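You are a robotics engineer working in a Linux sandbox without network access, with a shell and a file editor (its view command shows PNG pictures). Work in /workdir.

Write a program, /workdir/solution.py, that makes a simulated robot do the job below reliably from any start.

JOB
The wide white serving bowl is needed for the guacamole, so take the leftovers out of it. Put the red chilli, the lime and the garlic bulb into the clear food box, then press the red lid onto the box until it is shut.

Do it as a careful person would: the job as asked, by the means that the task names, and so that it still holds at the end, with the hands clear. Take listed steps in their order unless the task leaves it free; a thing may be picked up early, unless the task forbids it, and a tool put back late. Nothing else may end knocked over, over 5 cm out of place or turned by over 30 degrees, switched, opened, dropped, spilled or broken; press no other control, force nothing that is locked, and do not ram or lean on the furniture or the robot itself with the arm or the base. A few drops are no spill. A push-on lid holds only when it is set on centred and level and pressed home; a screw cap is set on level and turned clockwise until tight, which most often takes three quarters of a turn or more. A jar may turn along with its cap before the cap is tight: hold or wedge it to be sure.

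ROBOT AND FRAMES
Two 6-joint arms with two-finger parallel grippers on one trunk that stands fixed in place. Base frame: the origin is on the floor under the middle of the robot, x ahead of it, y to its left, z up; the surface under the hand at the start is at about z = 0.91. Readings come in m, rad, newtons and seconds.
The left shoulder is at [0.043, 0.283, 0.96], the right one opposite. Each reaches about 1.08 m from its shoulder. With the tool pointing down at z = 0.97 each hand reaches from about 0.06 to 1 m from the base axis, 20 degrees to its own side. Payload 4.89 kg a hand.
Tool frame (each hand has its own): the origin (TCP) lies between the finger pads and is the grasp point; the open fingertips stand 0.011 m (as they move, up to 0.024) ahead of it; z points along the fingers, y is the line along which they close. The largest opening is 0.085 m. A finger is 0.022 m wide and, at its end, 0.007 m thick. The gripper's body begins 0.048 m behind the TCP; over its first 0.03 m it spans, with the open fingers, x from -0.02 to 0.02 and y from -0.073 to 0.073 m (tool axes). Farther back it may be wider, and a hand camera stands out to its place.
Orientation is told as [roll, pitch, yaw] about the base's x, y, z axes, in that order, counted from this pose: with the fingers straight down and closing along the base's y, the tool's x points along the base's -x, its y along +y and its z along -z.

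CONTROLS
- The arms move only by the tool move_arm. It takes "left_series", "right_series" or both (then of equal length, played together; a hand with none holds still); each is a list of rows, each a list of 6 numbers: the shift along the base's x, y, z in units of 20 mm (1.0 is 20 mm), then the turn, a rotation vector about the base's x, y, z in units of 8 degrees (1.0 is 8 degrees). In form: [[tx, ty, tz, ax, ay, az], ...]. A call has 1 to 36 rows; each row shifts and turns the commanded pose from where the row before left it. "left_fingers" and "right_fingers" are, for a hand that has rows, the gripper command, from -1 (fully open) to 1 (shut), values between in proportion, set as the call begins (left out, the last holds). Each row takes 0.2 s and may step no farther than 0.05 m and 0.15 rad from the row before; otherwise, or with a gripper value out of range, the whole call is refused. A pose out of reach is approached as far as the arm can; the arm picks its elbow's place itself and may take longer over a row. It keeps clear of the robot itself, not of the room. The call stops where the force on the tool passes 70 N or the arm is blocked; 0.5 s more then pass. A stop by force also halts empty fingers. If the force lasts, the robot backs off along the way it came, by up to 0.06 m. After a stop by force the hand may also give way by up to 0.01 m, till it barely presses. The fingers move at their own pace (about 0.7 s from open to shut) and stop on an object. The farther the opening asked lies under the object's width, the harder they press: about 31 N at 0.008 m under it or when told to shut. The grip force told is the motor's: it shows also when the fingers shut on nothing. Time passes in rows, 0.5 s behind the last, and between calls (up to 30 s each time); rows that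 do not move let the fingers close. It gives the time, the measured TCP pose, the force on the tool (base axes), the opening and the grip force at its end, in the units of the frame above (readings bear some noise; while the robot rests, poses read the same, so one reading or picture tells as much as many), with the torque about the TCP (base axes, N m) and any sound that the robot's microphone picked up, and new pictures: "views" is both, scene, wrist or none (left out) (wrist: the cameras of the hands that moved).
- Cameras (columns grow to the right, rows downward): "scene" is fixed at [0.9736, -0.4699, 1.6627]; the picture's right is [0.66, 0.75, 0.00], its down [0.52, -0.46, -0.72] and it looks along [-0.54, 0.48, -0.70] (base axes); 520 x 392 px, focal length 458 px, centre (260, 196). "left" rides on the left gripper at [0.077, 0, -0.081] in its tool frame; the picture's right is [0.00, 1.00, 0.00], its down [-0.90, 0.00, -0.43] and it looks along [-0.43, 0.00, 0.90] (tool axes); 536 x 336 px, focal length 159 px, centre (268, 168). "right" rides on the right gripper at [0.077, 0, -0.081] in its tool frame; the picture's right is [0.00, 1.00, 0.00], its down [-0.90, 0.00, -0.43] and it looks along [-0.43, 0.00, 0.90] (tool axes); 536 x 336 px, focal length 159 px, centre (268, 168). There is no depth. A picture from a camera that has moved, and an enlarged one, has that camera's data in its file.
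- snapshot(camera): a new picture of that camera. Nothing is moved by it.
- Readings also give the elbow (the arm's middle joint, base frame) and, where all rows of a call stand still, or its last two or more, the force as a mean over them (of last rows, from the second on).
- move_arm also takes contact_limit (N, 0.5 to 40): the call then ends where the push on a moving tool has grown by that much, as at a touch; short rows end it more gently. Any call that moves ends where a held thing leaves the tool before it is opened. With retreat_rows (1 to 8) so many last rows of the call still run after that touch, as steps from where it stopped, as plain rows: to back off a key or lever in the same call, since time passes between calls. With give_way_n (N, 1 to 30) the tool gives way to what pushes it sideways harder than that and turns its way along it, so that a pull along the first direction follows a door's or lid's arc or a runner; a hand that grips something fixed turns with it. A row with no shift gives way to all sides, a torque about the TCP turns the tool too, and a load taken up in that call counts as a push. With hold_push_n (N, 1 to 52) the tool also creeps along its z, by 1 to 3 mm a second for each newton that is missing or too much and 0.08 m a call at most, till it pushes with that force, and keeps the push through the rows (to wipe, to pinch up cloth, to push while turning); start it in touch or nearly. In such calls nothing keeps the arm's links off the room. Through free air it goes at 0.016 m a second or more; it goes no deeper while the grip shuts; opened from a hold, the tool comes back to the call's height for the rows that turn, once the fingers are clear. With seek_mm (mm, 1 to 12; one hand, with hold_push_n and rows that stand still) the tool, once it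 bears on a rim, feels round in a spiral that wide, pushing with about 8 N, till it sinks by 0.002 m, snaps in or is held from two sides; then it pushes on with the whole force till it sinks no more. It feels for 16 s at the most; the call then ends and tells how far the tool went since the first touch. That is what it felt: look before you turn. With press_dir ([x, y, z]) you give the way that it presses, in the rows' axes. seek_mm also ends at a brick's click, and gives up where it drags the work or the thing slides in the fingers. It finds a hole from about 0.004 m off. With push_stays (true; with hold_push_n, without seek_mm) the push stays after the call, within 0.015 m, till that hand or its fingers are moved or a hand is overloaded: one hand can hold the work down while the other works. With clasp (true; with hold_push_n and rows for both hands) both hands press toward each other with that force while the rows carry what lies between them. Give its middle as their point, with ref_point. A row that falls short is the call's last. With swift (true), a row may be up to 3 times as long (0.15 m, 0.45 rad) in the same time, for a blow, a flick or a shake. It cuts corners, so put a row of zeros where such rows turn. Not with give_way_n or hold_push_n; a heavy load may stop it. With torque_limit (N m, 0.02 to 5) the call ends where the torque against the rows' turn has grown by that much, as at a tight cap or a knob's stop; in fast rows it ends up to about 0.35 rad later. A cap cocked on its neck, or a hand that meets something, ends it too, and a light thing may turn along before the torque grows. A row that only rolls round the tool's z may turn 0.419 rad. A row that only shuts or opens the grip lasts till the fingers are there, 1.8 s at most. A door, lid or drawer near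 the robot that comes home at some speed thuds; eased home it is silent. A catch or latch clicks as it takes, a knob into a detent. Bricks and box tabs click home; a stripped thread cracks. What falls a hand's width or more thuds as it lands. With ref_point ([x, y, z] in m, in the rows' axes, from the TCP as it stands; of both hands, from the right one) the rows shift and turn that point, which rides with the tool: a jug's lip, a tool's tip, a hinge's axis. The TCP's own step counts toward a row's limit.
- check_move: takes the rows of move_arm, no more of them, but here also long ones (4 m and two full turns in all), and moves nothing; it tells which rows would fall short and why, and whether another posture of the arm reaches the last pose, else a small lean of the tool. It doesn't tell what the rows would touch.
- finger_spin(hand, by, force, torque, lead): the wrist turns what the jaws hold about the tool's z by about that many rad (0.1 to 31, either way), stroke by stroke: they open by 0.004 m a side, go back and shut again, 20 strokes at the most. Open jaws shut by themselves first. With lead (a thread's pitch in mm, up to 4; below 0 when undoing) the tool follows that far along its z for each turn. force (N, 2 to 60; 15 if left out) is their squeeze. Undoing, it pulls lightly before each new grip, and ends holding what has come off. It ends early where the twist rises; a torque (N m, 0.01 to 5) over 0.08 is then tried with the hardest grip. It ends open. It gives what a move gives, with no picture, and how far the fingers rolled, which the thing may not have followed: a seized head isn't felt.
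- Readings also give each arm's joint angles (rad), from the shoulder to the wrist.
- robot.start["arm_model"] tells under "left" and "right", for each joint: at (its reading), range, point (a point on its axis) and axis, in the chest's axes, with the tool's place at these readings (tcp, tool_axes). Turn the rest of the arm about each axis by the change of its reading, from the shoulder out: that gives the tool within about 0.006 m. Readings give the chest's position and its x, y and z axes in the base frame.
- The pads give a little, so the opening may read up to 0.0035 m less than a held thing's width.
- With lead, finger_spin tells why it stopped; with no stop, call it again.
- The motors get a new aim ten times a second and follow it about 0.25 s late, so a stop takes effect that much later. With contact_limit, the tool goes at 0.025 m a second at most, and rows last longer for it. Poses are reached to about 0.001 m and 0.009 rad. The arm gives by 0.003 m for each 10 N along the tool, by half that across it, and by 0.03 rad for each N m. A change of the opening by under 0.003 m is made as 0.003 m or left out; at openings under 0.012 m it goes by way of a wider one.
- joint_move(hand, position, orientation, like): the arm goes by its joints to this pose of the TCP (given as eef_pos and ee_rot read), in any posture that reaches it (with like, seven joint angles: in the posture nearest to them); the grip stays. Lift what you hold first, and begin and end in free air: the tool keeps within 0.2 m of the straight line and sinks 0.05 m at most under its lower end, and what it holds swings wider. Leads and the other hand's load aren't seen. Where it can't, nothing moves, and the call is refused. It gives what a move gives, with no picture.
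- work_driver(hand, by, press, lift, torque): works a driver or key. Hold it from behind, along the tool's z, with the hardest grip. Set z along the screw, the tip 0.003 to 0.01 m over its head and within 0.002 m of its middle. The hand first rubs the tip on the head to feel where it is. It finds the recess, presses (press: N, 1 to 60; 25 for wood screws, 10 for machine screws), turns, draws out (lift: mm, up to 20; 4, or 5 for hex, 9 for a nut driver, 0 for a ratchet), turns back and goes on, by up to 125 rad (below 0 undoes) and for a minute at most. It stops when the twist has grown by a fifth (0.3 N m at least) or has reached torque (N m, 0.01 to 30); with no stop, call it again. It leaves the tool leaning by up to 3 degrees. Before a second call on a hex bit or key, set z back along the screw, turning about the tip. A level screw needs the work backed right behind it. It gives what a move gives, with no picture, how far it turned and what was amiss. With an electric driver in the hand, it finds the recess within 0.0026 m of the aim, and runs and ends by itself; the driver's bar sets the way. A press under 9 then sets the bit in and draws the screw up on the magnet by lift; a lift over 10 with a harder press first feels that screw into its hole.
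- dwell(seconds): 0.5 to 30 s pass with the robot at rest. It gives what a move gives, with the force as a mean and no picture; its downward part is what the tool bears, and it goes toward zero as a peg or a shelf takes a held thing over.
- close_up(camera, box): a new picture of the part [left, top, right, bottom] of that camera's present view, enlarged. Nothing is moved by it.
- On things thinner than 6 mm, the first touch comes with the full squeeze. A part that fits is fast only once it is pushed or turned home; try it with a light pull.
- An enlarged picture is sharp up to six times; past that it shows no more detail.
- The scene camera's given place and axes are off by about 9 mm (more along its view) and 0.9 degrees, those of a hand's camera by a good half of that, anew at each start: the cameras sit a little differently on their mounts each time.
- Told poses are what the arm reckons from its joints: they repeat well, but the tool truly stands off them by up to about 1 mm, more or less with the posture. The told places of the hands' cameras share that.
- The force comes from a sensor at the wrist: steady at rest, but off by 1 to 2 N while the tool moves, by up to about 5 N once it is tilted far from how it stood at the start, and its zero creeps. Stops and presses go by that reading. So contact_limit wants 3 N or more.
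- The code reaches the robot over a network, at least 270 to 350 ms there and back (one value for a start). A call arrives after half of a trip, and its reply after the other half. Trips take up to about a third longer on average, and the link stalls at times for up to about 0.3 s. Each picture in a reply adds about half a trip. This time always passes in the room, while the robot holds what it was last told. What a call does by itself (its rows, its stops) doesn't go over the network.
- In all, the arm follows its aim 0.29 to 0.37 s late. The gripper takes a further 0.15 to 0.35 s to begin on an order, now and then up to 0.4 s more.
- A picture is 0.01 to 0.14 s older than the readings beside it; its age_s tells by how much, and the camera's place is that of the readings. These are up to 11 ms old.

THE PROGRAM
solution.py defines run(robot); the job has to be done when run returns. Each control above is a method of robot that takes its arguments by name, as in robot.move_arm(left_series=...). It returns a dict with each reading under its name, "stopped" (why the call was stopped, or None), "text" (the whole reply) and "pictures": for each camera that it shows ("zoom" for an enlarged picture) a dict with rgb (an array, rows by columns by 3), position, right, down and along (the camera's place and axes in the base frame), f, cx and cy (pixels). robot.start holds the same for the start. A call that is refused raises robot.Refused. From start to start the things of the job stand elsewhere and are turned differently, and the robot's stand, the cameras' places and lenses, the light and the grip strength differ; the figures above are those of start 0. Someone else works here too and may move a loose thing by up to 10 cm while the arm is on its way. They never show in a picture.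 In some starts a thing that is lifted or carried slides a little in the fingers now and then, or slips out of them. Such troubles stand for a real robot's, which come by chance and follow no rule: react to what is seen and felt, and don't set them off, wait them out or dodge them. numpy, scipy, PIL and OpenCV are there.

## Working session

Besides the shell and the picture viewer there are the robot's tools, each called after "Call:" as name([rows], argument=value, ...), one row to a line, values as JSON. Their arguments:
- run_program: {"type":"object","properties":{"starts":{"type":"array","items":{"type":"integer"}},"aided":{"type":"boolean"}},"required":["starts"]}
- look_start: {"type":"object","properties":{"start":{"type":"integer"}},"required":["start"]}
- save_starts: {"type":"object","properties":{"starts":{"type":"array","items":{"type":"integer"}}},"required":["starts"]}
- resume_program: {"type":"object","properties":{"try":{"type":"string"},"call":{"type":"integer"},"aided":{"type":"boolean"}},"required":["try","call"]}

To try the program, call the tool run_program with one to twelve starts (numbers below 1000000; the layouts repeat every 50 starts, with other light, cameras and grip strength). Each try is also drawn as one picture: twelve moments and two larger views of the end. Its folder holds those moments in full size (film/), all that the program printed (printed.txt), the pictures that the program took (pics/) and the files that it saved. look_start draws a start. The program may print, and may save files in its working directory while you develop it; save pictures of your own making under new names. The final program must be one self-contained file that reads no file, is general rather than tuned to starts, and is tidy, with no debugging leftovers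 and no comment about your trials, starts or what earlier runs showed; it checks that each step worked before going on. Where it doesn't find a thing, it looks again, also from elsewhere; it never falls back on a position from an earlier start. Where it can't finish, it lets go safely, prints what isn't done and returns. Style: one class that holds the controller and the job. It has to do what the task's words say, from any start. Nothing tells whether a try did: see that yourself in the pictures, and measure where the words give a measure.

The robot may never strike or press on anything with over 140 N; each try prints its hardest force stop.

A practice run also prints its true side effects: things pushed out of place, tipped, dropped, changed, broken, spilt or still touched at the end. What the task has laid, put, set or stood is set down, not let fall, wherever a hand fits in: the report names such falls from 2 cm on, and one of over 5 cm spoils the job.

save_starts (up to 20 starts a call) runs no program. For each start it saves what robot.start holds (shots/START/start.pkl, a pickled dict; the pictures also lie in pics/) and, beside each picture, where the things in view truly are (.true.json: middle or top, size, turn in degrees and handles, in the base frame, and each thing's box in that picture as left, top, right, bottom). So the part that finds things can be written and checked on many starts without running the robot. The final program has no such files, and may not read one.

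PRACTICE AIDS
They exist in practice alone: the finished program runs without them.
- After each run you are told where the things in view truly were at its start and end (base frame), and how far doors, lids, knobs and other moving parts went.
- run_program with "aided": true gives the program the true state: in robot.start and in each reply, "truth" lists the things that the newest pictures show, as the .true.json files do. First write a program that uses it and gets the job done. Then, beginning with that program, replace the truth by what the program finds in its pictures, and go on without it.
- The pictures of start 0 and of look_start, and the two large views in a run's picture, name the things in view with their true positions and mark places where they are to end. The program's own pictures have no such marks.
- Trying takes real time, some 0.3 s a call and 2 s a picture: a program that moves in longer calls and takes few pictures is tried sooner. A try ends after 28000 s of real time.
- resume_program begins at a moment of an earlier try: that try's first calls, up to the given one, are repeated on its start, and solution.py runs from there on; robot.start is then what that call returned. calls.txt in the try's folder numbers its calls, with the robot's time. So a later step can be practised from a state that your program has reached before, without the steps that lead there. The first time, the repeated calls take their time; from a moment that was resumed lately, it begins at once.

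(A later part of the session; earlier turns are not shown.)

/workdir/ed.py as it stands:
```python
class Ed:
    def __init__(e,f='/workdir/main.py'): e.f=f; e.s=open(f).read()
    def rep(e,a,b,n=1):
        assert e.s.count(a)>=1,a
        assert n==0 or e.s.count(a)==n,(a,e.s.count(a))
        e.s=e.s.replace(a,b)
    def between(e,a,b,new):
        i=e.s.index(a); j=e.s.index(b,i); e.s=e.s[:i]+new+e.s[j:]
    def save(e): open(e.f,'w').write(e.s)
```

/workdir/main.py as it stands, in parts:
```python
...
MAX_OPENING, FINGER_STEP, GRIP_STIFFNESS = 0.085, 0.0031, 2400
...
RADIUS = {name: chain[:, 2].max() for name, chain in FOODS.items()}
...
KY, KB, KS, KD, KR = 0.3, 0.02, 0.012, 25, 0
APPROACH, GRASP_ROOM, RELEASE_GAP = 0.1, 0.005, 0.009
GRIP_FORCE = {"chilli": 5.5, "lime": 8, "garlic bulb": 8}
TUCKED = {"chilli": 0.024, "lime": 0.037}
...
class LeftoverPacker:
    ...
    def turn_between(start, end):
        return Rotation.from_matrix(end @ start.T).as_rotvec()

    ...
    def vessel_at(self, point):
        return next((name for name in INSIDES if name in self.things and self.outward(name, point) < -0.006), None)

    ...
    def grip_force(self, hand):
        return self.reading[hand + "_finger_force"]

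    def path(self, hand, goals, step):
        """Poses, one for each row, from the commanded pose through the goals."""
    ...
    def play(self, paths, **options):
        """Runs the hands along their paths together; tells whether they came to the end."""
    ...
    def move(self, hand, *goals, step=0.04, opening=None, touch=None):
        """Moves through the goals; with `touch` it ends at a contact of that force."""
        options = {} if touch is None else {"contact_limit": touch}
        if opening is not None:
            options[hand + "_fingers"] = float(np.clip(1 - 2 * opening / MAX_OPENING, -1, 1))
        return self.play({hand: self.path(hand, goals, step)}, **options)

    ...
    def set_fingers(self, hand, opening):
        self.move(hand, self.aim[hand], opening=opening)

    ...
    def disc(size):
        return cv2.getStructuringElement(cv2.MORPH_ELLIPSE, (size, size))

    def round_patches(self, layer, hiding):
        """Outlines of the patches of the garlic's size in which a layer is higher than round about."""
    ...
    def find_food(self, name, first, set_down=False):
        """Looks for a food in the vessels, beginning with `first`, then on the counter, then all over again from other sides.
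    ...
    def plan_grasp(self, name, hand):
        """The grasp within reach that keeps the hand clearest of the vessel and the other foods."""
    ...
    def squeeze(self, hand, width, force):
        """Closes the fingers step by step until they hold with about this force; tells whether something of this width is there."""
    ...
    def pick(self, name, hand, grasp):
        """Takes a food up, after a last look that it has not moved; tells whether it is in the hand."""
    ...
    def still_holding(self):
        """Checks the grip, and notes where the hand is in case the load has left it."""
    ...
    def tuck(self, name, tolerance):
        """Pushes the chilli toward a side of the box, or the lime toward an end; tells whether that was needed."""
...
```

```bash
cd /workdir && tail -60 solution.py | cut -c1-220; ls dev; cat dev/wrap.py; cat sm.py; cat mk.sh
```

```text
import numpy as np
def run(robot):
    last = [robot.start["t"]]
    def fingers(w=None, h="left", quiet=False):
        kw = {} if w is None else {h+"_fingers": 1-2*w/0.085}
        r = robot.move_arm(**{h+"_series": [[0,0,0,0,0,0]]}, **kw)
        if not quiet: print(f"{r['t']-last[0]:.1f}s {r['left_width']*1000:.1f}/{r['left_finger_force']}" + "S" * bool(r["stopped"]), end=" | ")
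        last[0] = r["t"]
    for a in (0.047, 0.046, 0.045, 0.044, 0.043, 0.042, 0.041, 0.040, 0.039, 0.038) * 2:
        print(a, end=": "); fingers(a); fingers(); fingers(); fingers(0.066, quiet=True); print()
M.pkl
P.pkl
base.py
droptest.py
lidonly.py
nudgetest.py
pinchtest.py
t1.py
t10.py
t11.py
t12.py
t13.py
t14.py
t15.py
t16.py
t17.py
t18.py
t2.py
t3.py
t4.py
t5.py
t6.py
t7.py
t8.py
t9.py
toltest.py
vis.py
wrap.py


# ---- development wrapper
import time as _time, pickle as _pickle
_LOG = open("log.txt", "w")
def _fmt(v):
    if isinstance(v, np.ndarray):
        return str(np.round(v, 4).tolist()) if v.size <= 3 else (f"R(h={np.degrees(np.arctan2(v[1,0],v[0,0])):.1f},z={np.round(v[:,2],2).tolist()})" if v.shape == (3, 3) else f"arr{v.shape}")
    if isinstance(v, Record):
        return "view" if hasattr(v, "rgb") else "{" + " ".join(f"{k}={_fmt(x)}" for k, x in vars(v).items()) + "}"
    if isinstance(v, (float, np.floating)):
        return f"{v:.4f}"
    if isinstance(v, (tuple, list)):
        return "(" + ",".join(_fmt(x) for x in v[:4]) + ")"
        return "{" + " ".join(str(k) for k in v) + "}"
    return str(v)
class _Spy:
    def __init__(self, robot):
        self._r = robot; self.start = robot.start; self.Refused = robot.Refused; self.truth = {}; self.n = 0; self.t = 0; self.seen = set()
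    def __getattr__(self, name):
        def call(**kw):
            r = getattr(self._r, name)(**kw); self.n += 1; self.t = r.get("t", self.t)
            for x in r.get("truth") or []:
                key = (x.get("centre"), x.get("yaw"), x.get("tilt"))
                if x["name"] not in self.seen:
                    self.seen.add(x["name"]); print("      THING", x["name"], x.get("centre"), x.get("size"), x.get("foot_top_z"), file=_LOG)
                if x["name"] in ("chilli", "lime", "garlic bulb", "food box", "lid", "serving bowl") and self.truth.get(x["name"]) != key:
                    self.truth[x["name"]] = key; print(f"      TRUE {x['name']} {key}", file=_LOG)
            if name == "move_arm":
                h = "left" if "left_series" in kw else "right"
                heard = [l for l in r["text"].splitlines() if l.startswith("heard")]
                print(f"    #{self.n} t={self.t} {h[0]} rows={len(kw[h+'_series'])} {r[h+'_eef_pos']} {r[h+'_ee_rot']} w={r[h+'_width']}/{r[h+'_finger_force']} F={r[h+'_contact_force']} {str(r['stopped'] or '')[:48] + (r['stopped'] or '')[-_TAIL:]} {heard or ''}", file=_LOG)
            _LOG.flush()
            return r
        return call
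_DUMP = []; _TAIL = 1
def _trace(name):
    inner = getattr(LeftoverPacker, name)
    def outer(self, *a, **k):
        if name in _ENTER:
            print(f"> {name} {_fmt(a[:2])} #{self.robot.n}", file=_LOG)
        out = inner(self, *a, **k)
        if name == "check_pinch":
            g = self.held.grip; print("  grip", _fmt(g.position), np.round(np.degrees(Rotation.from_matrix(g.axes @ TOOL_DOWN).as_euler("ZYX")), 2), file=_LOG)
        print(f"  = {name} {a[0] if a and isinstance(a[0], str) else ''} -> {_fmt(out)}", file=_LOG); _LOG.flush()
        if name in ("spot", "fit_outline") and _SAVE:
            _DUMP.append((name, a, k, out, self.robot.n, dict(self.things), dict(self.robot.truth)))
        return out
    setattr(LeftoverPacker, name, outer)
_SAVE = True
_ENTER = ("pack", "pick", "place", "tuck", "find_food", "search_counter", "take_lid", "lay_lid", "nudge_lid", "press_lid", "let_go", "set_aside")
for _n in _ENTER + ("spot", "fit_outline", "plan_grasp", "plan_release", "calibrate", "plan_pinch", "check_pinch", "off_seat", "rough_lid"):
    if hasattr(LeftoverPacker, _n):
        _trace(_n)
def run(robot):
    packer = LeftoverPacker(_Spy(robot))
    try:
        packer.run()
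    finally:
        _pickle.dump((packer.tone, packer.mount, _DUMP), open("dump.pkl", "wb"))
        print("sim time", packer.robot.t, "calls", packer.robot.n)
import sys,glob,re
for d in sorted(glob.glob(f'/workdir/runs/{sys.argv[1]}*'),key=lambda d:(d.split('/')[-1][:3],int(d.split('start')[-1]))):
    out=[];L=open(d+'/log.txt').read().splitlines()
    for l in L:
        m=re.match(r'> (\w+) \((.*?)\) #(\d+)',l)
        if m and m[1] not in('find_food',):
            a=m[2].split(',')[0][:2] if m[1] in('pack','pick','tuck') else ''
            out.append(('\n   ' if m[1]=='pack' else '')+f"{m[1]}{':'+a if a else ''}#{m[3]}")
        m=re.match(r'  = (pick|place|take_lid|press_lid|tuck) .*-> (\w+)',l)
        if m and m[2]=='False': out.append('(-)' if m[1]=='tuck' else 'FAIL')
        if 'held thing' in l: out.append('SLIP')
        if 'heard' in l: out.append(re.search(r'heard: ([^\']*)',l)[1].upper()[:14])
    lid=[l for l in L if 'TRUE lid' in l][-1:]
    print(d.split('/')[-1],' '.join(out),lid[0].strip() if lid else '')
#!/bin/sh
cat /workdir/main.py /workdir/dev/wrap.py > /workdir/solution.py && python3 -m py_compile /workdir/solution.py
```

```bash
cd /workdir && grep -h -B1 -A2 "held thing" runs/021*/log.txt | cut -c1-230 | head -90; grep -h -i "held thing" runs/021_start1/calls.txt | head -3
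```

```text
    #80 t=165.1 l rows=1 [0.6169, 0.2738, 0.951] [0.0, 0.0, -0.638] w=0.0477/0.8 F=[0.1, 0.0, 0.8]  
    #81 t=167.1 l rows=1 [0.6165, 0.2736, 0.9501] [0.0, 0.002, -0.638] w=0.0549/0.0 F=[0.1, 0.2, 0.8] stopped in row 1 (left hand): the held thing lefe 
    #82 t=169.1 l rows=1 [0.6165, 0.2737, 0.9505] [0.0, 0.002, -0.638] w=0.0444/9.7 F=[-0.1, 0.0, 0.9]  
      TRUE lime ([0.614, 0.275, 1.041], -36.0, 0)
--
      TRUE garlic bulb ([0.673, 0.283, 0.948], 160.0, 41)
    #130 t=266.7 l rows=9 [0.6805, 0.2857, 0.9898] [-0.004, 0.0, 0.682] w=0.0507/0.0 F=[-0.2, 0.0, 0.6] stopped in row 3 (left hand): the held thing lefe 
    #131 t=268.2 l rows=1 [0.6805, 0.2856, 0.9898] [-0.002, 0.0, 0.682] w=0.0759/0.0 F=[-0.1, 0.1, 0.2]  
    #132 t=270.5 l rows=7 [0.6804, 0.2856, 1.0619] [-0.002, 0.0, 0.682] w=0.0759/0.1 F=[-0.2, 0.3, -0.2]  
--
      TRUE garlic bulb ([0.696, 0.131, 0.948], -25.0, 41)
    #34 t=79.2 r rows=9 [0.6852, 0.1207, 1.0395] [0.119, -0.072, 0.387] w=0.0515/0.0 F=[-0.4, 0.0, 1.2] stopped in row 8 (right hand): the held thing lee 
    #35 t=80.9 r rows=1 [0.6852, 0.1209, 1.0392] [0.119, -0.07, 0.387] w=0.0768/0.0 F=[-0.5, 0.7, 0.8]  
    #36 t=82.3 r rows=2 [0.6847, 0.1179, 1.0601] [0.119, -0.072, 0.387] w=0.0768/0.1 F=[-0.4, 0.2, -0.1]  
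--
      TRUE garlic bulb ([0.679, 0.195, 0.947], -121.0, 37)
    #68 t=150.9 l rows=9 [0.6798, 0.1313, 0.9977] [-0.004, 0.002, 1.038] w=0.01/0.0 F=[-0.9, 0.3, -1.3] stopped in row 5 (left hand): the held thing lefe 
    #69 t=152.7 l rows=1 [0.6799, 0.1315, 0.9977] [-0.002, 0.002, 1.038] w=0.0328/0.0 F=[-1.1, 0.2, -1.0]  
    #70 t=154.4 l rows=4 [0.6794, 0.1316, 1.0444] [-0.002, 0.002, 1.038] w=0.0328/0.1 F=[-0.4, 0.8, -1.3]  
--
      TRUE garlic bulb ([0.768, -0.095, 0.943], 26.0, 16)
    #178 t=366.4 l rows=5 [0.755, -0.0877, 1.0295] [-0.118, -0.057, 1.461] w=0.0512/0.1 F=[-0.8, -0.5, -0.5] stopped in row 5 (left hand): the held thing lefe 
  = place  -> False
> find_food (garlic bulb,box) #178
--
      TRUE lid ([0.632, -0.245, 0.919], -105.0, 0)
    #198 t=404.5 r rows=17 [0.5864, -0.2125, 1.0233] [0.0, 0.009, 1.117] w=0.0/18.3 F=[-0.5, 0.2, 1.2] stopped in row 8 (right hand): the held thing lee 
  = lay_lid  -> None
      TRUE lid ([0.632, -0.245, 0.918], -105.0, 0)
--
      TRUE garlic bulb ([0.649, 0.172, 0.95], -75.0, 32)
    #33 t=69.7 l rows=9 [0.6391, 0.1659, 1.0633] [0.122, -0.071, 0.552] w=0.0513/0.1 F=[0.0, -0.5, -0.3] stopped in row 9 (left hand): the held thing lefe ['heard: thud']
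    #34 t=71.4 l rows=1 [0.6392, 0.166, 1.0632] [0.122, -0.071, 0.552] w=0.076/0.1 F=[-0.3, -0.5, -0.3]  
    #35 t=72.6 l rows=1 [0.6392, 0.166, 1.0632] [0.122, -0.071, 0.552] w=0.076/0.1 F=[-0.3, -0.5, -0.4]  
--
      TRUE chilli ([0.725, 0.191, 0.935], -100.0, 146)
    #48 t=99.6 l rows=9 [0.7256, 0.1844, 0.9562] [0.004, -0.002, 1.4] w=0.0148/2.9 F=[0.0, 0.0, 0.0] stopped in row 1 (left hand): the held thing lefe 
  = pick chilli -> True
> place () #48
--
    #86 t=175.7 l rows=1 [0.667, 0.2221, 0.9508] [-0.194, 0.194, -1.445] w=0.0528/1.0 F=[0.3, -0.5, -0.1]  
    #87 t=177.9 l rows=1 [0.6671, 0.222, 0.9508] [-0.196, 0.194, -1.445] w=0.0521/5.6 F=[0.0, -0.5, 0.0] stopped in row 1 (left hand): the held thing lefe 
    #88 t=179.8 l rows=1 [0.6672, 0.2219, 0.9511] [-0.196, 0.194, -1.445] w=0.0528/0.6 F=[0.3, -0.7, -0.7]  
    #89 t=181.4 l rows=1 [0.6672, 0.2218, 0.9516] [-0.197, 0.194, -1.445] w=0.0513/8.7 F=[-0.2, -0.4, 1.7]  
--
      TRUE lid ([0.487, -0.194, 0.918], -99.0, 0)
    #136 t=288.1 r rows=14 [0.4649, -0.1344, 1.0234] [0.0, 0.009, 1.55] w=0.0/26.2 F=[-0.2, -0.3, -0.2] stopped in row 7 (right hand): the held thing lee 
  = lay_lid  -> None
    #137 t=289.9 r rows=4 [0.509, -0.0785, 1.0845] [0.002, 0.009, 1.552] w=0.0/26.5 F=[-0.4, -0.5, -0.4]  
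```

```bash
cd /workdir && python3 sm.py 021
```

```text
021_start1 
   pack:ch#9 set_aside#13 pick:li#13 FAIL set_aside#26 pick:ga#26 pick:ch#40 FAIL pick:ch#56 place#64 tuck:ch#77 tuck:ch#85 (-) 
   pack:li#85 pick:li#88 place#98 tuck:li#111 tuck:li#119 (-) 
   pack:ga#119 pick:ga#122 place#130 take_lid#146 lay_lid#152 nudge_lid#159 press_lid#166 SNAP TRUE lid ([0.712, -0.115, 0.969], -125.0, 0)
021_start2 
   pack:ch#9 set_aside#12 pick:li#12 set_aside#33 pick:ga#33 pick:ch#49 place#57 tuck:ch#70 tuck:ch#78 (-) 
   pack:li#78 let_go#108 TRUE lid ([0.58, -0.391, 0.918], -90.0, 0)
021_start3 
   pack:ch#9 set_aside#12 pick:ga#12 pick:ch#29 place#38 tuck:ch#51 tuck:ch#61 (-) 
   pack:li#61 pick:li#71 place#81 tuck:li#94 tuck:li#104 (-) 
   pack:ga#104 pick:ga#107 place#115 take_lid#145 lay_lid#151 press_lid#159 SNAP TRUE lid ([0.826, -0.013, 0.969], -89.0, 0)
021_start4 
   pack:ch#9 set_aside#12 pick:li#12 FAIL set_aside#26 pick:ga#26 pick:ch#40 place#48 tuck:ch#61 tuck:ch#69 (-) 
   pack:li#69 pick:li#72 place#81 tuck:li#94 tuck:li#102 (-) 
   pack:ga#102 pick:ga#105 place#114 take_lid#142 lay_lid#149 press_lid#157 SNAP TRUE lid ([0.657, -0.156, 0.969], -14.0, 0)
021_start5 
   pack:ch#9 set_aside#13 pick:li#13 set_aside#32 pick:ga#32 pick:ch#59 SLIP FAIL pick:ch#73 place#82 tuck:ch#95 tuck:ch#103 (-) 
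   pack:li#103 pick:li#121 place#131 tuck:li#144 tuck:li#152 (-) 
   pack:ga#152 pick:ga#165 place#172 SLIP FAIL search_counter#184 take_lid#191 lay_lid#197 SLIP take_lid#200 lay_lid#206 nudge_lid#213 press_lid#220 SNAP TRUE lid ([0.732, -0.102, 0.969], -157.0, 0)
021_start9 
   pack:ch#9 set_aside#12 pick:li#12 FAIL set_aside#25 pick:ga#25 SLIP THUD FAIL pick:ch#38 SLIP place#48 tuck:ch#61 tuck:ch#69 tuck:ch#77 (-) 
   pack:li#77 pick:li#80 SLIP place#90 tuck:li#103 (-) 
   pack:ga#103 pick:ga#106 place#113 take_lid#129 lay_lid#135 SLIP take_lid#138 lay_lid#144 press_lid#151 SNAP TRUE lid ([0.469, 0.063, 0.969], -92.0, 0)
021_start13 
   pack:ch#9 set_aside#12 pick:li#12 FAIL set_aside#25 pick:ga#25 pick:ch#42 place#50 tuck:ch#63 tuck:ch#71 (-) 
   pack:li#71 pick:li#74 SLIP place#83 tuck:li#96 tuck:li#104 tuck:li#112 
   pack:ga#120 pick:ga#123 SLIP FAIL pick:ga#135 place#142 take_lid#158 lay_lid#164 nudge_lid#171 press_lid#178 SNAP TRUE lid ([0.442, 0.137, 0.969], -77.0, 0)
021_start21 
   pack:ch#9 set_aside#13 pick:li#13 FAIL set_aside#26 pick:ga#26 SLIP FAIL pick:ch#40 place#48 tuck:ch#61 tuck:ch#71 (-) 
   pack:li#71 pick:li#74 place#84 tuck:li#97 tuck:li#107 (-) 
   pack:ga#107 pick:ga#110 place#121 take_lid#151 lay_lid#157 nudge_lid#165 press_lid#172 SNAP TRUE lid ([0.8, -0.127, 0.969], -170.0, 0)
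```

```bash
cd /workdir && cp main.py main_before_squeeze.py && cat > /tmp/e1.py <<'EOF'
import sys; sys.path.insert(0,'/workdir')
from ed import Ed
e=Ed()
e.rep("MAX_OPENING, FINGER_STEP, GRIP_STIFFNESS = 0.085, 0.0031, 2400\n","MAX_OPENING = 0.085\n")
e.rep("KY, KB, KS, KD, KR = 0.3, 0.02, 0.012, 25, 0\n","")
e.rep('''GRIP_FORCE = {"chilli": 5.5, "lime": 8, "garlic bulb": 8}
''','''# The openings asked in turn, counted from the food's width, and the grip force that is enough to carry it.
SQUEEZES = {"chilli": ((-0.002, -0.006), 3.5), "lime": (np.arange(0.004, -0.013, -0.004), 5), "garlic bulb": (np.arange(0.002, -0.015, -0.004), 10)}
# How far from the box's middle a food lies when it is against a side (chilli) or an end (lime).
''')
e.rep("pink = red - KY * yellow","pink = red - 0.3 * yellow")
e.rep("self.round_patches(red + KR * bright if in_bowl else np.clip(pink, -0.03, 0.06) + KB * bright, hiding)",
      "self.round_patches((red if in_bowl else np.clip(pink, -0.03, 0.06)) + 0.02 * bright, hiding)")
e.rep("score.max() > KS","score.max() > 0.012")
e.rep("self.disc(KD)","self.disc(25)")
e.between("    def squeeze(self, hand, width, force):","    def pick(self, name, hand, grasp):",'''    def squeeze(self, name, hand, width):
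        """Closes the fingers in steps until they press hard enough; tells whether something of this width is between them."""
        steps, enough = SQUEEZES[name]
        for step in steps:
            self.set_fingers(hand, width + step)
            if self.grip_force(hand) < enough:
                self.move(hand, self.aim[hand])
            if self.grip_force(hand) >= enough:
                break
        return self.grip_force(hand) > 2

''')
e.rep("self.squeeze(hand, grasp.width, GRIP_FORCE[name])","self.squeeze(name, hand, grasp.width)")
e.rep("if self.grip_force(held.hand) < 1 or","if self.grip_force(held.hand) < 0.5 or")
e.rep('''        """Moves through the goals; with `touch` it ends at a contact of that force."""
''','''        """Moves through the goals; with `touch` it ends at a contact of that force. It goes on if a load has only shifted."""
''')
e.rep('''        return self.play({hand: self.path(hand, goals, step)}, **options)
''','''        for _ in range(3):
            poses = self.path(hand, goals, step)
            if self.play({hand: poses}, **options):
                return True
            if "held thing" not in (self.reading["stopped"] or "") or not self.still_holding():
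                break
            goals = poses[1 + np.argmin([self.apart(pose, self.aim[hand]) for pose in poses[:-1]]):]
        return False
''')
e.rep('''    @staticmethod
    def unit(vectors):''','''    def apart(self, first, second):
        """The distance between two poses, with the turn counted at a lever of a hand's breadth."""
        return np.linalg.norm(first[0] - second[0]) + 0.08 * np.linalg.norm(self.turn_between(first[1], second[1]))

    @staticmethod
    def unit(vectors):''')
e.rep("if np.linalg.norm(now[0] - position) + 0.08 * np.linalg.norm(self.turn_between(now[1], axes)) > tolerance:","if self.apart(now, self.aim[hand]) > tolerance:")
e.rep('''        """Moves the food that crowds another most round the bowl's axis, so that it comes to rest as it did before."""''',
'''        """Moves a food that crowds another round the bowl's axis, so that it comes to rest as it did before."""''')
e.rep('''        others = [name for name, food in self.foods.items() if name != wanted and self.vessel_at(food.centre) == "bowl"]
        name = min(others, key=lambda name: np.linalg.norm(self.foods[name].centre - point) - RADIUS[name])
        centre, grasp = self.foods[name].centre, self.plan_grasp(name, hand)
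''','''        grasps = {name: self.plan_grasp(name, hand) for name, food in self.foods.items() if name != wanted and self.vessel_at(food.centre) == "bowl"}
        name = max(grasps, key=lambda name: min(grasps[name].room, GRASP_ROOM) - 0.25 * (np.linalg.norm(self.foods[name].centre - point) - RADIUS[name]))
        centre, grasp = self.foods[name].centre, grasps[name]
''')
e.rep('''        for tolerance in (0.004, 0.011, 0.011) if name in TUCKED else ():
            if not self.tuck(name, tolerance):
                break
            self.find_food(name, "box", True)
''','''        for tolerance in (0.004, 0.011, 0.011) if name in TUCKED else ():
            box = self.things["box"]
            if not self.tuck(name, tolerance):
                break
            self.find_food(name, "box", True)
            if np.linalg.norm(self.things["box"].position - box.position) > 0.004:
                break
''')
e.save()
EOF
python3 /tmp/e1.py && ./mk.sh && grep -n "KY\|KB\|KS\|KD\|KR\|GRIP_FORCE\|FINGER_STEP" main.py; grep -h "TRUE food box" runs/021_start{1,3,4,9,13,21}/log.txt | head -40
```

```text
      TRUE food box ([0.706, -0.121, 0.94], 54.0, 0)
      TRUE food box ([0.711, -0.115, 0.94], 55.0, 0)
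      TRUE food box ([0.712, -0.116, 0.94], 55.0, 0)
      TRUE food box ([0.712, -0.115, 0.94], 55.0, 0)
      TRUE food box ([0.826, -0.013, 0.94], 91.0, 0)
      TRUE food box ([0.656, -0.159, 0.94], -13.0, 0)
      TRUE food box ([0.656, -0.156, 0.94], -14.0, 0)
      TRUE food box ([0.657, -0.156, 0.94], -14.0, 0)
      TRUE food box ([0.479, 0.062, 0.94], 89.0, 0)
      TRUE food box ([0.477, 0.062, 0.94], 88.0, 0)
      TRUE food box ([0.469, 0.062, 0.94], 89.0, 0)
      TRUE food box ([0.469, 0.063, 0.94], 88.0, 0)
      TRUE food box ([0.437, 0.168, 0.94], -83.0, 0)
      TRUE food box ([0.438, 0.168, 0.94], -82.0, 0)
      TRUE food box ([0.438, 0.157, 0.94], -81.0, 0)
      TRUE food box ([0.44, 0.146, 0.94], -79.0, 0)
      TRUE food box ([0.441, 0.136, 0.94], -77.0, 0)
      TRUE food box ([0.442, 0.137, 0.94], -77.0, 0)
      TRUE food box ([0.8, -0.128, 0.94], 10.0, 0)
      TRUE food box ([0.8, -0.127, 0.94], 10.0, 0)
```

Call:
run_program(starts=[1,2,9,13,5,21,6,7,14,15,36,40], aided=true)

```text
start 1: the program ran to its end; ended at 412 s after 182 calls; force stops 0; side effects: none; picture: runs/038_start1/film.png
truly, at the start (base frame, m): chilli middle [0.694, 0.154, 0.928], turned -108.0 degrees; food box middle [0.706, -0.121, 0.94], turned 54.0 degrees; lime middle [0.665, 0.177, 0.941], turned -34.0 degrees; garlic bulb middle [0.645, 0.133, 0.948], turned -41.0 degrees; lid middle [0.63, -0.355, 0.918], turned -90.0 degrees; black phone middle [0.828, -0.304, 0.914], turned -85.0 degrees; serving bowl middle [0.69, 0.15, 0.96], turned -90.0 degrees
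truly, at the end (base frame, m): chilli middle [0.684, -0.116, 0.921], turned -123.0 degrees; food box middle [0.701, -0.122, 0.94], turned 55.0 degrees; lime middle [0.726, -0.1, 0.938], turned -64.0 degrees; garlic bulb middle [0.681, -0.158, 0.945], turned 109.0 degrees; potato masher middle [0.71, 0.52, 0.94], turned -90.0 degrees
sim time 411.7 calls 182

start 2: the program ran to its end; ended at 290 s after 134 calls; force stops 0; side effects: none; picture: runs/038_start2/film.png
truly, at the start (base frame, m): chilli middle [0.644, 0.204, 0.928], turned -108.0 degrees; food box middle [0.488, -0.173, 0.94], turned -56.0 degrees; lime middle [0.615, 0.227, 0.941], turned -34.0 degrees; garlic bulb middle [0.595, 0.183, 0.948], turned -41.0 degrees; serving bowl middle [0.64, 0.2, 0.96], turned -90.0 degrees; lid middle [0.58, -0.391, 0.918], turned -90.0 degrees
truly, at the end (base frame, m): chilli middle [0.461, -0.176, 0.922], turned 124.0 degrees; food box middle [0.483, -0.164, 0.94], turned -54.0 degrees; lime middle [0.472, -0.138, 0.938], turned 11.0 degrees; garlic bulb middle [0.51, -0.196, 0.943], turned 1.0 degrees; potato masher middle [0.66, 0.57, 0.94], turned -90.0 degrees; fork middle [0.74, 0.57, 0.921], turned -90.0 degrees; tomato middle [0.72, 0.769, 0.935], turned -90.0 degrees
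sim time 290.1 calls 134

start 9: the program ran to its end; ended at 322 s after 147 calls; force stops 0; side effects: none; picture: runs/038_start9/film.png
truly, at the start (base frame, m): chilli middle [0.694, 0.204, 0.928], turned -108.0 degrees; food box middle [0.479, 0.062, 0.94], turned 89.0 degrees; lime middle [0.665, 0.227, 0.941], turned -34.0 degrees; garlic bulb middle [0.645, 0.183, 0.948], turned -41.0 degrees; lid middle [0.513, -0.21, 0.918], turned -90.0 degrees; serving bowl middle [0.69, 0.2, 0.96], turned -90.0 degrees
truly, at the end (base frame, m): chilli middle [0.503, 0.049, 0.922], turned -92.0 degrees; food box middle [0.478, 0.053, 0.94], turned 91.0 degrees; lime middle [0.473, 0.029, 0.938], turned -16.0 degrees; potato masher middle [0.71, 0.57, 0.94], turned -90.0 degrees
sim time 322.1 calls 147

start 13: the program ran to its end; ended at 344 s after 163 calls; force stops 0; side effects: chilli broken; picture: runs/038_start13/film.png
truly, at the start (base frame, m): chilli middle [0.644, 0.254, 0.928], turned -108.0 degrees; food box middle [0.437, 0.168, 0.94], turned -83.0 degrees; lime middle [0.615, 0.277, 0.941], turned -34.0 degrees; garlic bulb middle [0.595, 0.233, 0.948], turned -41.0 degrees; lid middle [0.459, -0.16, 0.918], turned -90.0 degrees; serving bowl middle [0.64, 0.25, 0.96], turned -90.0 degrees; potato masher middle [0.66, 0.62, 0.94], turned -90.0 degrees; fork middle [0.74, 0.62, 0.921], turned -90.0 degrees
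truly, at the end (base frame, m): chilli middle [0.415, 0.154, 0.925], turned -73.0 degrees; food box middle [0.438, 0.167, 0.94], turned -82.0 degrees; garlic bulb middle [0.449, 0.13, 0.943], turned -20.0 degrees; potato masher middle [0.66, 0.62, 0.94], turned -90.0 degrees; serving bowl middle [0.64, 0.25, 0.96], turned -90.0 degrees
sim time 343.6 calls 163

start 5: the program ran to its end; ended at 326 s after 142 calls; force stops 0; side effects: none; picture: runs/038_start5/film.png
truly, at the start (base frame, m): chilli middle [0.694, 0.154, 0.928], turned -108.0 degrees; food box middle [0.734, -0.108, 0.94], turned 20.0 degrees; lime middle [0.665, 0.177, 0.941], turned -34.0 degrees; garlic bulb middle [0.645, 0.133, 0.948], turned -41.0 degrees; lid middle [0.577, -0.26, 0.918], turned -90.0 degrees; serving bowl middle [0.69, 0.15, 0.96], turned -90.0 degrees
truly, at the end (base frame, m): chilli middle [0.73, -0.139, 0.922], turned -164.0 degrees; food box middle [0.727, -0.114, 0.94], turned 19.0 degrees; lime middle [0.697, -0.117, 0.937], turned -40.0 degrees; garlic bulb middle [0.761, -0.105, 0.943], turned 89.0 degrees; potato masher middle [0.71, 0.52, 0.94], turned -90.0 degrees
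sim time 325.6 calls 142

start 21: the program ran to its end; ended at 514 s after 212 calls; force stops 0; side effects: none; picture: runs/038_start21/film.png
truly, at the start (base frame, m): chilli middle [0.744, 0.154, 0.928], turned -108.0 degrees; food box middle [0.8, -0.128, 0.94], turned 10.0 degrees; lime middle [0.715, 0.177, 0.941], turned -34.0 degrees; garlic bulb middle [0.695, 0.133, 0.948], turned -41.0 degrees; lid middle [0.649, -0.26, 0.918], turned -90.0 degrees; black phone middle [0.878, -0.304, 0.914], turned -85.0 degrees; fourth worktop cupboard drawer middle [0.685, -0.42, 0.761], slid to 0.0 (shut 0.0, open 0.34)
truly, at the end (base frame, m): chilli middle [0.78, -0.104, 0.921], turned -168.0 degrees; food box middle [0.787, -0.12, 0.94], turned 10.0 degrees; lime middle [0.823, -0.12, 0.939], turned -60.0 degrees; garlic bulb middle [0.763, -0.13, 0.95], turned 11.0 degrees; potato masher middle [0.76, 0.52, 0.94], turned -90.0 degrees
truly, parts that move: fourth worktop cupboard drawer slides from 0 (shut) to 340 (open) mm: 0 at the start, 0 to 0 on the way, 0 at the end
sim time 513.8 calls 212

start 6: the program ran to its end; ended at 340 s after 152 calls; force stops 0; side effects: none; picture: runs/038_start6/film.png
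truly, at the start (base frame, m): chilli middle [0.744, 0.154, 0.928], turned -108.0 degrees; food box middle [0.671, -0.142, 0.94], turned -111.0 degrees; lime middle [0.715, 0.177, 0.941], turned -34.0 degrees; garlic bulb middle [0.695, 0.133, 0.948], turned -41.0 degrees; lid middle [0.68, -0.381, 0.918], turned -90.0 degrees
truly, at the end (base frame, m): chilli middle [0.689, -0.156, 0.922], turned -112.0 degrees; food box middle [0.667, -0.144, 0.94], turned -109.0 degrees; lime middle [0.674, -0.106, 0.937], turned -31.0 degrees; garlic bulb middle [0.656, -0.16, 0.942], turned 126.0 degrees; potato masher middle [0.76, 0.52, 0.94], turned -90.0 degrees
sim time 339.8 calls 152

start 7: the program ran to its end; ended at 351 s after 139 calls; force stops 0; side effects: none; picture: runs/038_start7/film.png
truly, at the start (base frame, m): chilli middle [0.694, 0.154, 0.928], turned -108.0 degrees; food box middle [0.744, -0.126, 0.94], turned -125.0 degrees; lime middle [0.665, 0.177, 0.941], turned -34.0 degrees; garlic bulb middle [0.645, 0.133, 0.948], turned -41.0 degrees; lid middle [0.63, -0.385, 0.918], turned -90.0 degrees; serving bowl middle [0.69, 0.15, 0.96], turned -90.0 degrees
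truly, at the end (base frame, m): chilli middle [0.766, -0.138, 0.921], turned 56.0 degrees; food box middle [0.75, -0.131, 0.94], turned -124.0 degrees; lime middle [0.767, -0.094, 0.939], turned -13.0 degrees; garlic bulb middle [0.726, -0.168, 0.945], turned 47.0 degrees; potato masher middle [0.71, 0.52, 0.94], turned -90.0 degrees
sim time 350.6 calls 139

start 14: the program ran to its end; ended at 301 s after 138 calls; force stops 0; side effects: none; picture: runs/038_start14/film.png
truly, at the start (base frame, m): chilli middle [0.694, 0.204, 0.928], turned -108.0 degrees; food box middle [0.688, -0.016, 0.94], turned 175.0 degrees; lime middle [0.665, 0.227, 0.941], turned -34.0 degrees; garlic bulb middle [0.645, 0.183, 0.948], turned -41.0 degrees; serving bowl middle [0.69, 0.2, 0.96], turned -90.0 degrees; lid middle [0.707, -0.21, 0.918], turned -90.0 degrees
truly, at the end (base frame, m): chilli middle [0.679, -0.036, 0.923], turned -179.0 degrees; food box middle [0.679, -0.014, 0.94], turned 176.0 degrees; lime middle [0.653, -0.005, 0.938], turned -118.0 degrees; garlic bulb middle [0.704, -0.01, 0.941], turned -136.0 degrees; potato masher middle [0.71, 0.57, 0.94], turned -90.0 degrees
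sim time 300.4 calls 138

start 15: the program ran to its end; ended at 331 s after 151 calls; force stops 0; side effects: chilli broken; picture: runs/038_start15/film.png
truly, at the start (base frame, m): chilli middle [0.694, 0.154, 0.928], turned -108.0 degrees; food box middle [0.746, -0.08, 0.94], turned 96.0 degrees; lime middle [0.665, 0.177, 0.941], turned -34.0 degrees; garlic bulb middle [0.645, 0.133, 0.948], turned -41.0 degrees; serving bowl middle [0.69, 0.15, 0.96], turned -90.0 degrees; lid middle [0.466, -0.26, 0.918], turned -90.0 degrees; potato masher middle [0.71, 0.52, 0.94], turned -90.0 degrees
truly, at the end (base frame, m): chilli middle [0.773, -0.083, 0.922], turned -86.0 degrees; food box middle [0.748, -0.081, 0.94], turned 96.0 degrees; lime middle [0.745, -0.114, 0.939], turned -7.0 degrees; garlic bulb middle [0.74, -0.058, 0.94], turned -37.0 degrees; potato masher middle [0.71, 0.52, 0.94], turned -90.0 degrees
sim time 330.6 calls 151

start 36: the program ran to its end; ended at 381 s after 153 calls; force stops 0; side effects: none; picture: runs/038_start36/film.png
truly, at the start (base frame, m): chilli middle [0.694, 0.204, 0.928], turned -108.0 degrees; food box middle [0.722, -0.152, 0.94], turned 96.0 degrees; lime middle [0.665, 0.227, 0.941], turned -34.0 degrees; garlic bulb middle [0.645, 0.183, 0.948], turned -41.0 degrees; lid middle [0.63, -0.373, 0.918], turned -90.0 degrees
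truly, at the end (base frame, m): chilli middle [0.7, -0.153, 0.923], turned 96.0 degrees; food box middle [0.724, -0.152, 0.94], turned 97.0 degrees; lime middle [0.733, -0.185, 0.937], turned -4.0 degrees; garlic bulb middle [0.728, -0.134, 0.942], turned -25.0 degrees; potato masher middle [0.71, 0.57, 0.94], turned -90.0 degrees
truly, parts that move: fourth worktop cupboard drawer slides from 0 (shut) to 340 (open) mm: 0 at the start, 0 to 0 on the way, 0 at the end; third worktop cupboard drawer slides from 0 (shut) to 340 (open) mm: 0 at the start, 0 to 0 on the way, 0 at the end
sim time 380.5 calls 153

start 40: the program ran to its end; ended at 331 s after 163 calls; force stops 0; side effects: chilli broken; picture: runs/038_start40/film.png
truly, at the start (base frame, m): chilli middle [0.694, 0.204, 0.928], turned -108.0 degrees; food box middle [0.468, 0.134, 0.94], turned 85.0 degrees; lime middle [0.665, 0.227, 0.941], turned -34.0 degrees; garlic bulb middle [0.645, 0.183, 0.948], turned -41.0 degrees; lid middle [0.512, -0.21, 0.918], turned -90.0 degrees; serving bowl middle [0.69, 0.2, 0.96], turned -90.0 degrees
truly, at the end (base frame, m): chilli middle [0.494, 0.122, 0.921], turned -92.0 degrees; food box middle [0.469, 0.125, 0.94], turned 88.0 degrees; lime middle [0.461, 0.098, 0.938], turned -24.0 degrees; garlic bulb middle [0.465, 0.15, 0.94], turned -36.0 degrees; potato masher middle [0.71, 0.57, 0.94], turned -90.0 degrees
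sim time 331.1 calls 163
```

```bash
cd /workdir && python3 sm.py 038; for d in runs/038_start*; do echo "== $d"; awk '/^> pick \(chilli/{f=1} f&&/^    #/{print} /= pick chilli/{f=0}' $d/log.txt | sed -E 's/\[[^]]*\] \[[^]]*\] //' | cut -c1-110 | awk '{printf "%s %s %s %s | ", $1,$2,$4,$5} END{print ""}'; done
```

```text
038_start1 
   pack:ch#9 set_aside#13 pick:ga#13 pick:ch#28 place#34 tuck:ch#47 tuck:ch#55 
   pack:li#63 pick:li#66 SLIP place#76 tuck:li#89 
   pack:ga#97 pick:ga#100 SLIP FAIL pick:ga#113 place#121 take_lid#137 lay_lid#143 nudge_lid#150 nudge_lid#157 nudge_lid#164 nudge_lid#171 press_lid#178 SNAP TRUE lid ([0.701, -0.122, 0.969], -125.0, 0)
038_start2 
   pack:ch#9 set_aside#12 pick:ga#12 pick:ch#28 place#34 tuck:ch#47 tuck:ch#55 (-) 
   pack:li#55 pick:li#58 place#68 tuck:li#81 
   pack:ga#89 pick:ga#92 place#100 take_lid#117 lay_lid#123 press_lid#130 SNAP TRUE lid ([0.483, -0.164, 0.969], -53.0, 0)
038_start5 
   pack:ch#9 set_aside#13 pick:ga#13 pick:ch#28 place#34 tuck:ch#47 tuck:ch#55 (-) 
   pack:li#55 pick:li#58 place#70 tuck:li#83 
   pack:ga#91 pick:ga#94 FAIL pick:ga#101 place#109 take_lid#125 lay_lid#131 press_lid#138 SNAP TRUE lid ([0.727, -0.114, 0.969], -160.0, 0)
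038_start6 
   pack:ch#9 set_aside#13 pick:ga#13 pick:ch#28 place#34 tuck:ch#47 tuck:ch#55 (-) 
   pack:li#55 pick:li#58 place#70 tuck:li#83 tuck:li#91 (-) 
   pack:ga#91 pick:ga#94 place#102 take_lid#118 lay_lid#124 SLIP take_lid#127 lay_lid#133 nudge_lid#141 press_lid#148 SNAP TRUE lid ([0.667, -0.144, 0.969], -109.0, 0)
038_start7 
   pack:ch#9 set_aside#13 pick:ga#13 pick:ch#28 place#34 tuck:ch#47 
   pack:li#57 pick:li#60 place#70 tuck:li#83 tuck:li#93 (-) 
   pack:ga#93 pick:ga#96 place#104 take_lid#121 lay_lid#127 press_lid#135 SNAP TRUE lid ([0.75, -0.131, 0.969], -124.0, 0)
038_start9 
   pack:ch#9 set_aside#12 pick:ga#12 pick:ch#28 place#34 tuck:ch#47 tuck:ch#55 (-) 
   pack:li#55 pick:li#58 place#68 tuck:li#81 
   pack:ga#89 pick:ga#92 place#100 take_lid#116 lay_lid#122 SLIP take_lid#128 lay_lid#135 press_lid#143 SNAP TRUE lid ([0.478, 0.053, 0.969], -89.0, 0)
038_start13 
   pack:ch#9 set_aside#12 pick:ga#12 pick:ch#28 SLIP FAIL pick:ch#39 place#47 tuck:ch#60 tuck:ch#68 tuck:ch#76 
   pack:li#84 pick:li#87 place#97 tuck:li#110 tuck:li#118 (-) 
   pack:ga#118 pick:ga#121 place#129 take_lid#145 lay_lid#152 press_lid#159 SNAP TRUE lid ([0.438, 0.167, 0.969], -82.0, 0)
038_start14 
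   pack:ch#9 set_aside#12 pick:ga#12 pick:ch#28 place#36 tuck:ch#49 tuck:ch#57 (-) 
   pack:li#57 pick:li#60 place#72 tuck:li#85 
   pack:ga#93 pick:ga#96 place#104 take_lid#120 lay_lid#126 press_lid#134 SNAP TRUE lid ([0.679, -0.014, 0.969], -4.0, 0)
038_start15 
   pack:ch#9 set_aside#13 pick:ga#13 pick:ch#28 SLIP place#36 tuck:ch#49 tuck:ch#57 (-) 
   pack:li#57 pick:li#60 place#70 tuck:li#83 tuck:li#93 (-) 
   pack:ga#93 pick:ga#96 place#104 take_lid#120 lay_lid#126 nudge_lid#134 nudge_lid#136 nudge_lid#138 nudge_lid#140 press_lid#142 FAIL press_lid#147 SNAP TRUE lid ([0.748, -0.081, 0.969], -84.0, 0)
038_start21 
   pack:ch#9 set_aside#13 pick:ga#13 pick:ch#28 place#35 tuck:ch#49 tuck:ch#59 
   pack:li#69 pick:li#72 place#85 tuck:li#99 tuck:li#109 (-) 
   pack:ga#109 pick:ga#112 place#120 take_lid#136 lay_lid#142 SLIP take_lid#145 lay_lid#151 nudge_lid#159 nudge_lid#166 nudge_lid#173 take_lid#180 lay_lid#186 nudge_lid#194 nudge_lid#201 press_lid#208 SNAP TRUE lid ([0.787, -0.12, 0.969], -170.0, 0)
038_start36 
   pack:ch#9 set_aside#12 pick:ga#12 pick:ch#28 place#34 tuck:ch#47 tuck:ch#57 (-) 
   pack:li#57 pick:li#60 FAIL pick:li#67 place#79 tuck:li#92 tuck:li#102 (-) 
   pack:ga#102 pick:ga#105 place#113 take_lid#129 lay_lid#135 nudge_lid#142 press_lid#149 SNAP TRUE lid ([0.724, -0.152, 0.969], -83.0, 0)
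038_start40 
   pack:ch#9 set_aside#12 pick:ga#12 pick:ch#28 SLIP SLIP place#36 tuck:ch#49 tuck:ch#57 tuck:ch#65 (-) 
   pack:li#65 pick:li#68 place#80 tuck:li#93 
   pack:ga#101 pick:ga#104 place#112 take_lid#128 lay_lid#134 nudge_lid#152 press_lid#159 SNAP TRUE lid ([0.469, 0.125, 0.969], -92.0, 0)
== runs/038_start1
#29 t=71.2 rows=25 w=0.0325/0.0 | #31 t=76.7 rows=19 w=0.0325/0.1 | #32 t=79.4 rows=9 w=0.0325/0.1 | #33 t=81.0 rows=1 w=0.0168/5.2 | #34 t=83.8 rows=9 w=0.0159/3.6 | 
== runs/038_start13
#29 t=69.1 rows=26 w=0.0336/0.1 | #31 t=74.4 rows=19 w=0.0336/0.1 | #32 t=77.2 rows=9 w=0.0336/0.1 | #33 t=79.0 rows=1 w=0.0165/7.3 | #34 t=82.3 rows=9 w=0.0183/0.1 | #35 t=83.8 rows=1 w=0.0333/0.0 | #36 t=85.0 rows=1 w=0.0333/0.0 | #40 t=90.2 rows=5 w=0.0333/0.0 | #42 t=95.5 rows=19 w=0.0333/0.2 | #43 t=98.2 rows=9 w=0.0333/0.0 | #44 t=99.9 rows=1 w=0.0153/0.5 | #45 t=101.1 rows=1 w=0.0153/0.1 | #46 t=103.2 rows=1 w=0.0141/15.1 | #47 t=105.9 rows=9 w=0.0141/14.4 | 
== runs/038_start14
#29 t=69.8 rows=25 w=0.0327/0.2 | #31 t=75.2 rows=19 w=0.0327/0.0 | #32 t=78.0 rows=9 w=0.0327/0.0 | #33 t=79.5 rows=1 w=0.0167/3.4 | #34 t=80.7 rows=1 w=0.0167/3.2 | #35 t=82.6 rows=1 w=0.0159/12.0 | #36 t=85.4 rows=9 w=0.0165/12.2 | 
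== runs/038_start15
#29 t=68.3 rows=25 w=0.0337/0.1 | #31 t=73.6 rows=19 w=0.0337/0.1 | #32 t=76.3 rows=9 w=0.0337/0.1 | #33 t=78.7 rows=1 w=0.0148/0.1 | #34 t=79.8 rows=1 w=0.0148/0.7 | #35 t=81.3 rows=1 w=0.014/13.1 | #36 t=84.0 rows=9 w=0.0137/11.7 | 
== runs/038_start2
#29 t=70.1 rows=25 w=0.0333/0.1 | #31 t=75.5 rows=19 w=0.0333/0.1 | #32 t=78.2 rows=9 w=0.0333/0.0 | #33 t=79.7 rows=1 w=0.0168/4.3 | #34 t=82.5 rows=9 w=0.016/3.8 | 
== runs/038_start21
#29 t=70.2 rows=16 w=0.064/0.1 | #30 t=76.2 rows=22 w=0.0272/0.1 | #32 t=81.8 rows=20 w=0.0272/0.1 | #33 t=84.6 rows=9 w=0.0272/0.1 | #34 t=86.5 rows=1 w=0.0163/4.4 | #35 t=89.2 rows=9 w=0.016/2.3 | 
== runs/038_start36
#29 t=73.2 rows=26 w=0.0331/0.0 | #31 t=78.7 rows=19 w=0.0331/0.0 | #32 t=81.6 rows=9 w=0.0331/0.0 | #33 t=83.3 rows=1 w=0.0167/3.5 | #34 t=86.2 rows=9 w=0.0164/3.1 | 
== runs/038_start40
#29 t=67.8 rows=25 w=0.0337/0.1 | #31 t=73.1 rows=19 w=0.0337/0.0 | #32 t=75.8 rows=9 w=0.0337/0.0 | #33 t=78.5 rows=1 w=0.0167/1.8 | #34 t=79.2 rows=1 w=0.0152/0.0 | #35 t=81.0 rows=1 w=0.0136/7.0 | #36 t=83.7 rows=9 w=0.0136/6.0 | 
== runs/038_start5
#29 t=70.7 rows=26 w=0.0332/0.1 | #31 t=76.0 rows=19 w=0.0332/0.0 | #32 t=78.7 rows=9 w=0.0332/0.0 | #33 t=80.4 rows=1 w=0.0168/5.1 | #34 t=83.1 rows=9 w=0.0164/3.9 | 
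== runs/038_start6
#29 t=70.2 rows=25 w=0.0333/0.1 | #31 t=75.7 rows=19 w=0.0333/0.1 | #32 t=78.5 rows=9 w=0.0333/0.1 | #33 t=81.5 rows=1 w=0.0166/4.2 | #34 t=84.3 rows=9 w=0.016/3.2 | 
== runs/038_start7
#29 t=71.8 rows=26 w=0.0328/0.1 | #31 t=77.3 rows=19 w=0.0328/0.0 | #32 t=80.2 rows=9 w=0.0328/0.0 | #33 t=81.8 rows=1 w=0.0167/4.9 | #34 t=84.7 rows=9 w=0.0161/2.6 | 
== runs/038_start9
#29 t=71.2 rows=25 w=0.0331/0.0 | #31 t=76.8 rows=19 w=0.0331/0.0 | #32 t=79.5 rows=9 w=0.0331/0.1 | #33 t=81.1 rows=1 w=0.0167/6.7 | #34 t=83.9 rows=9 w=0.0167/5.9 | 
```

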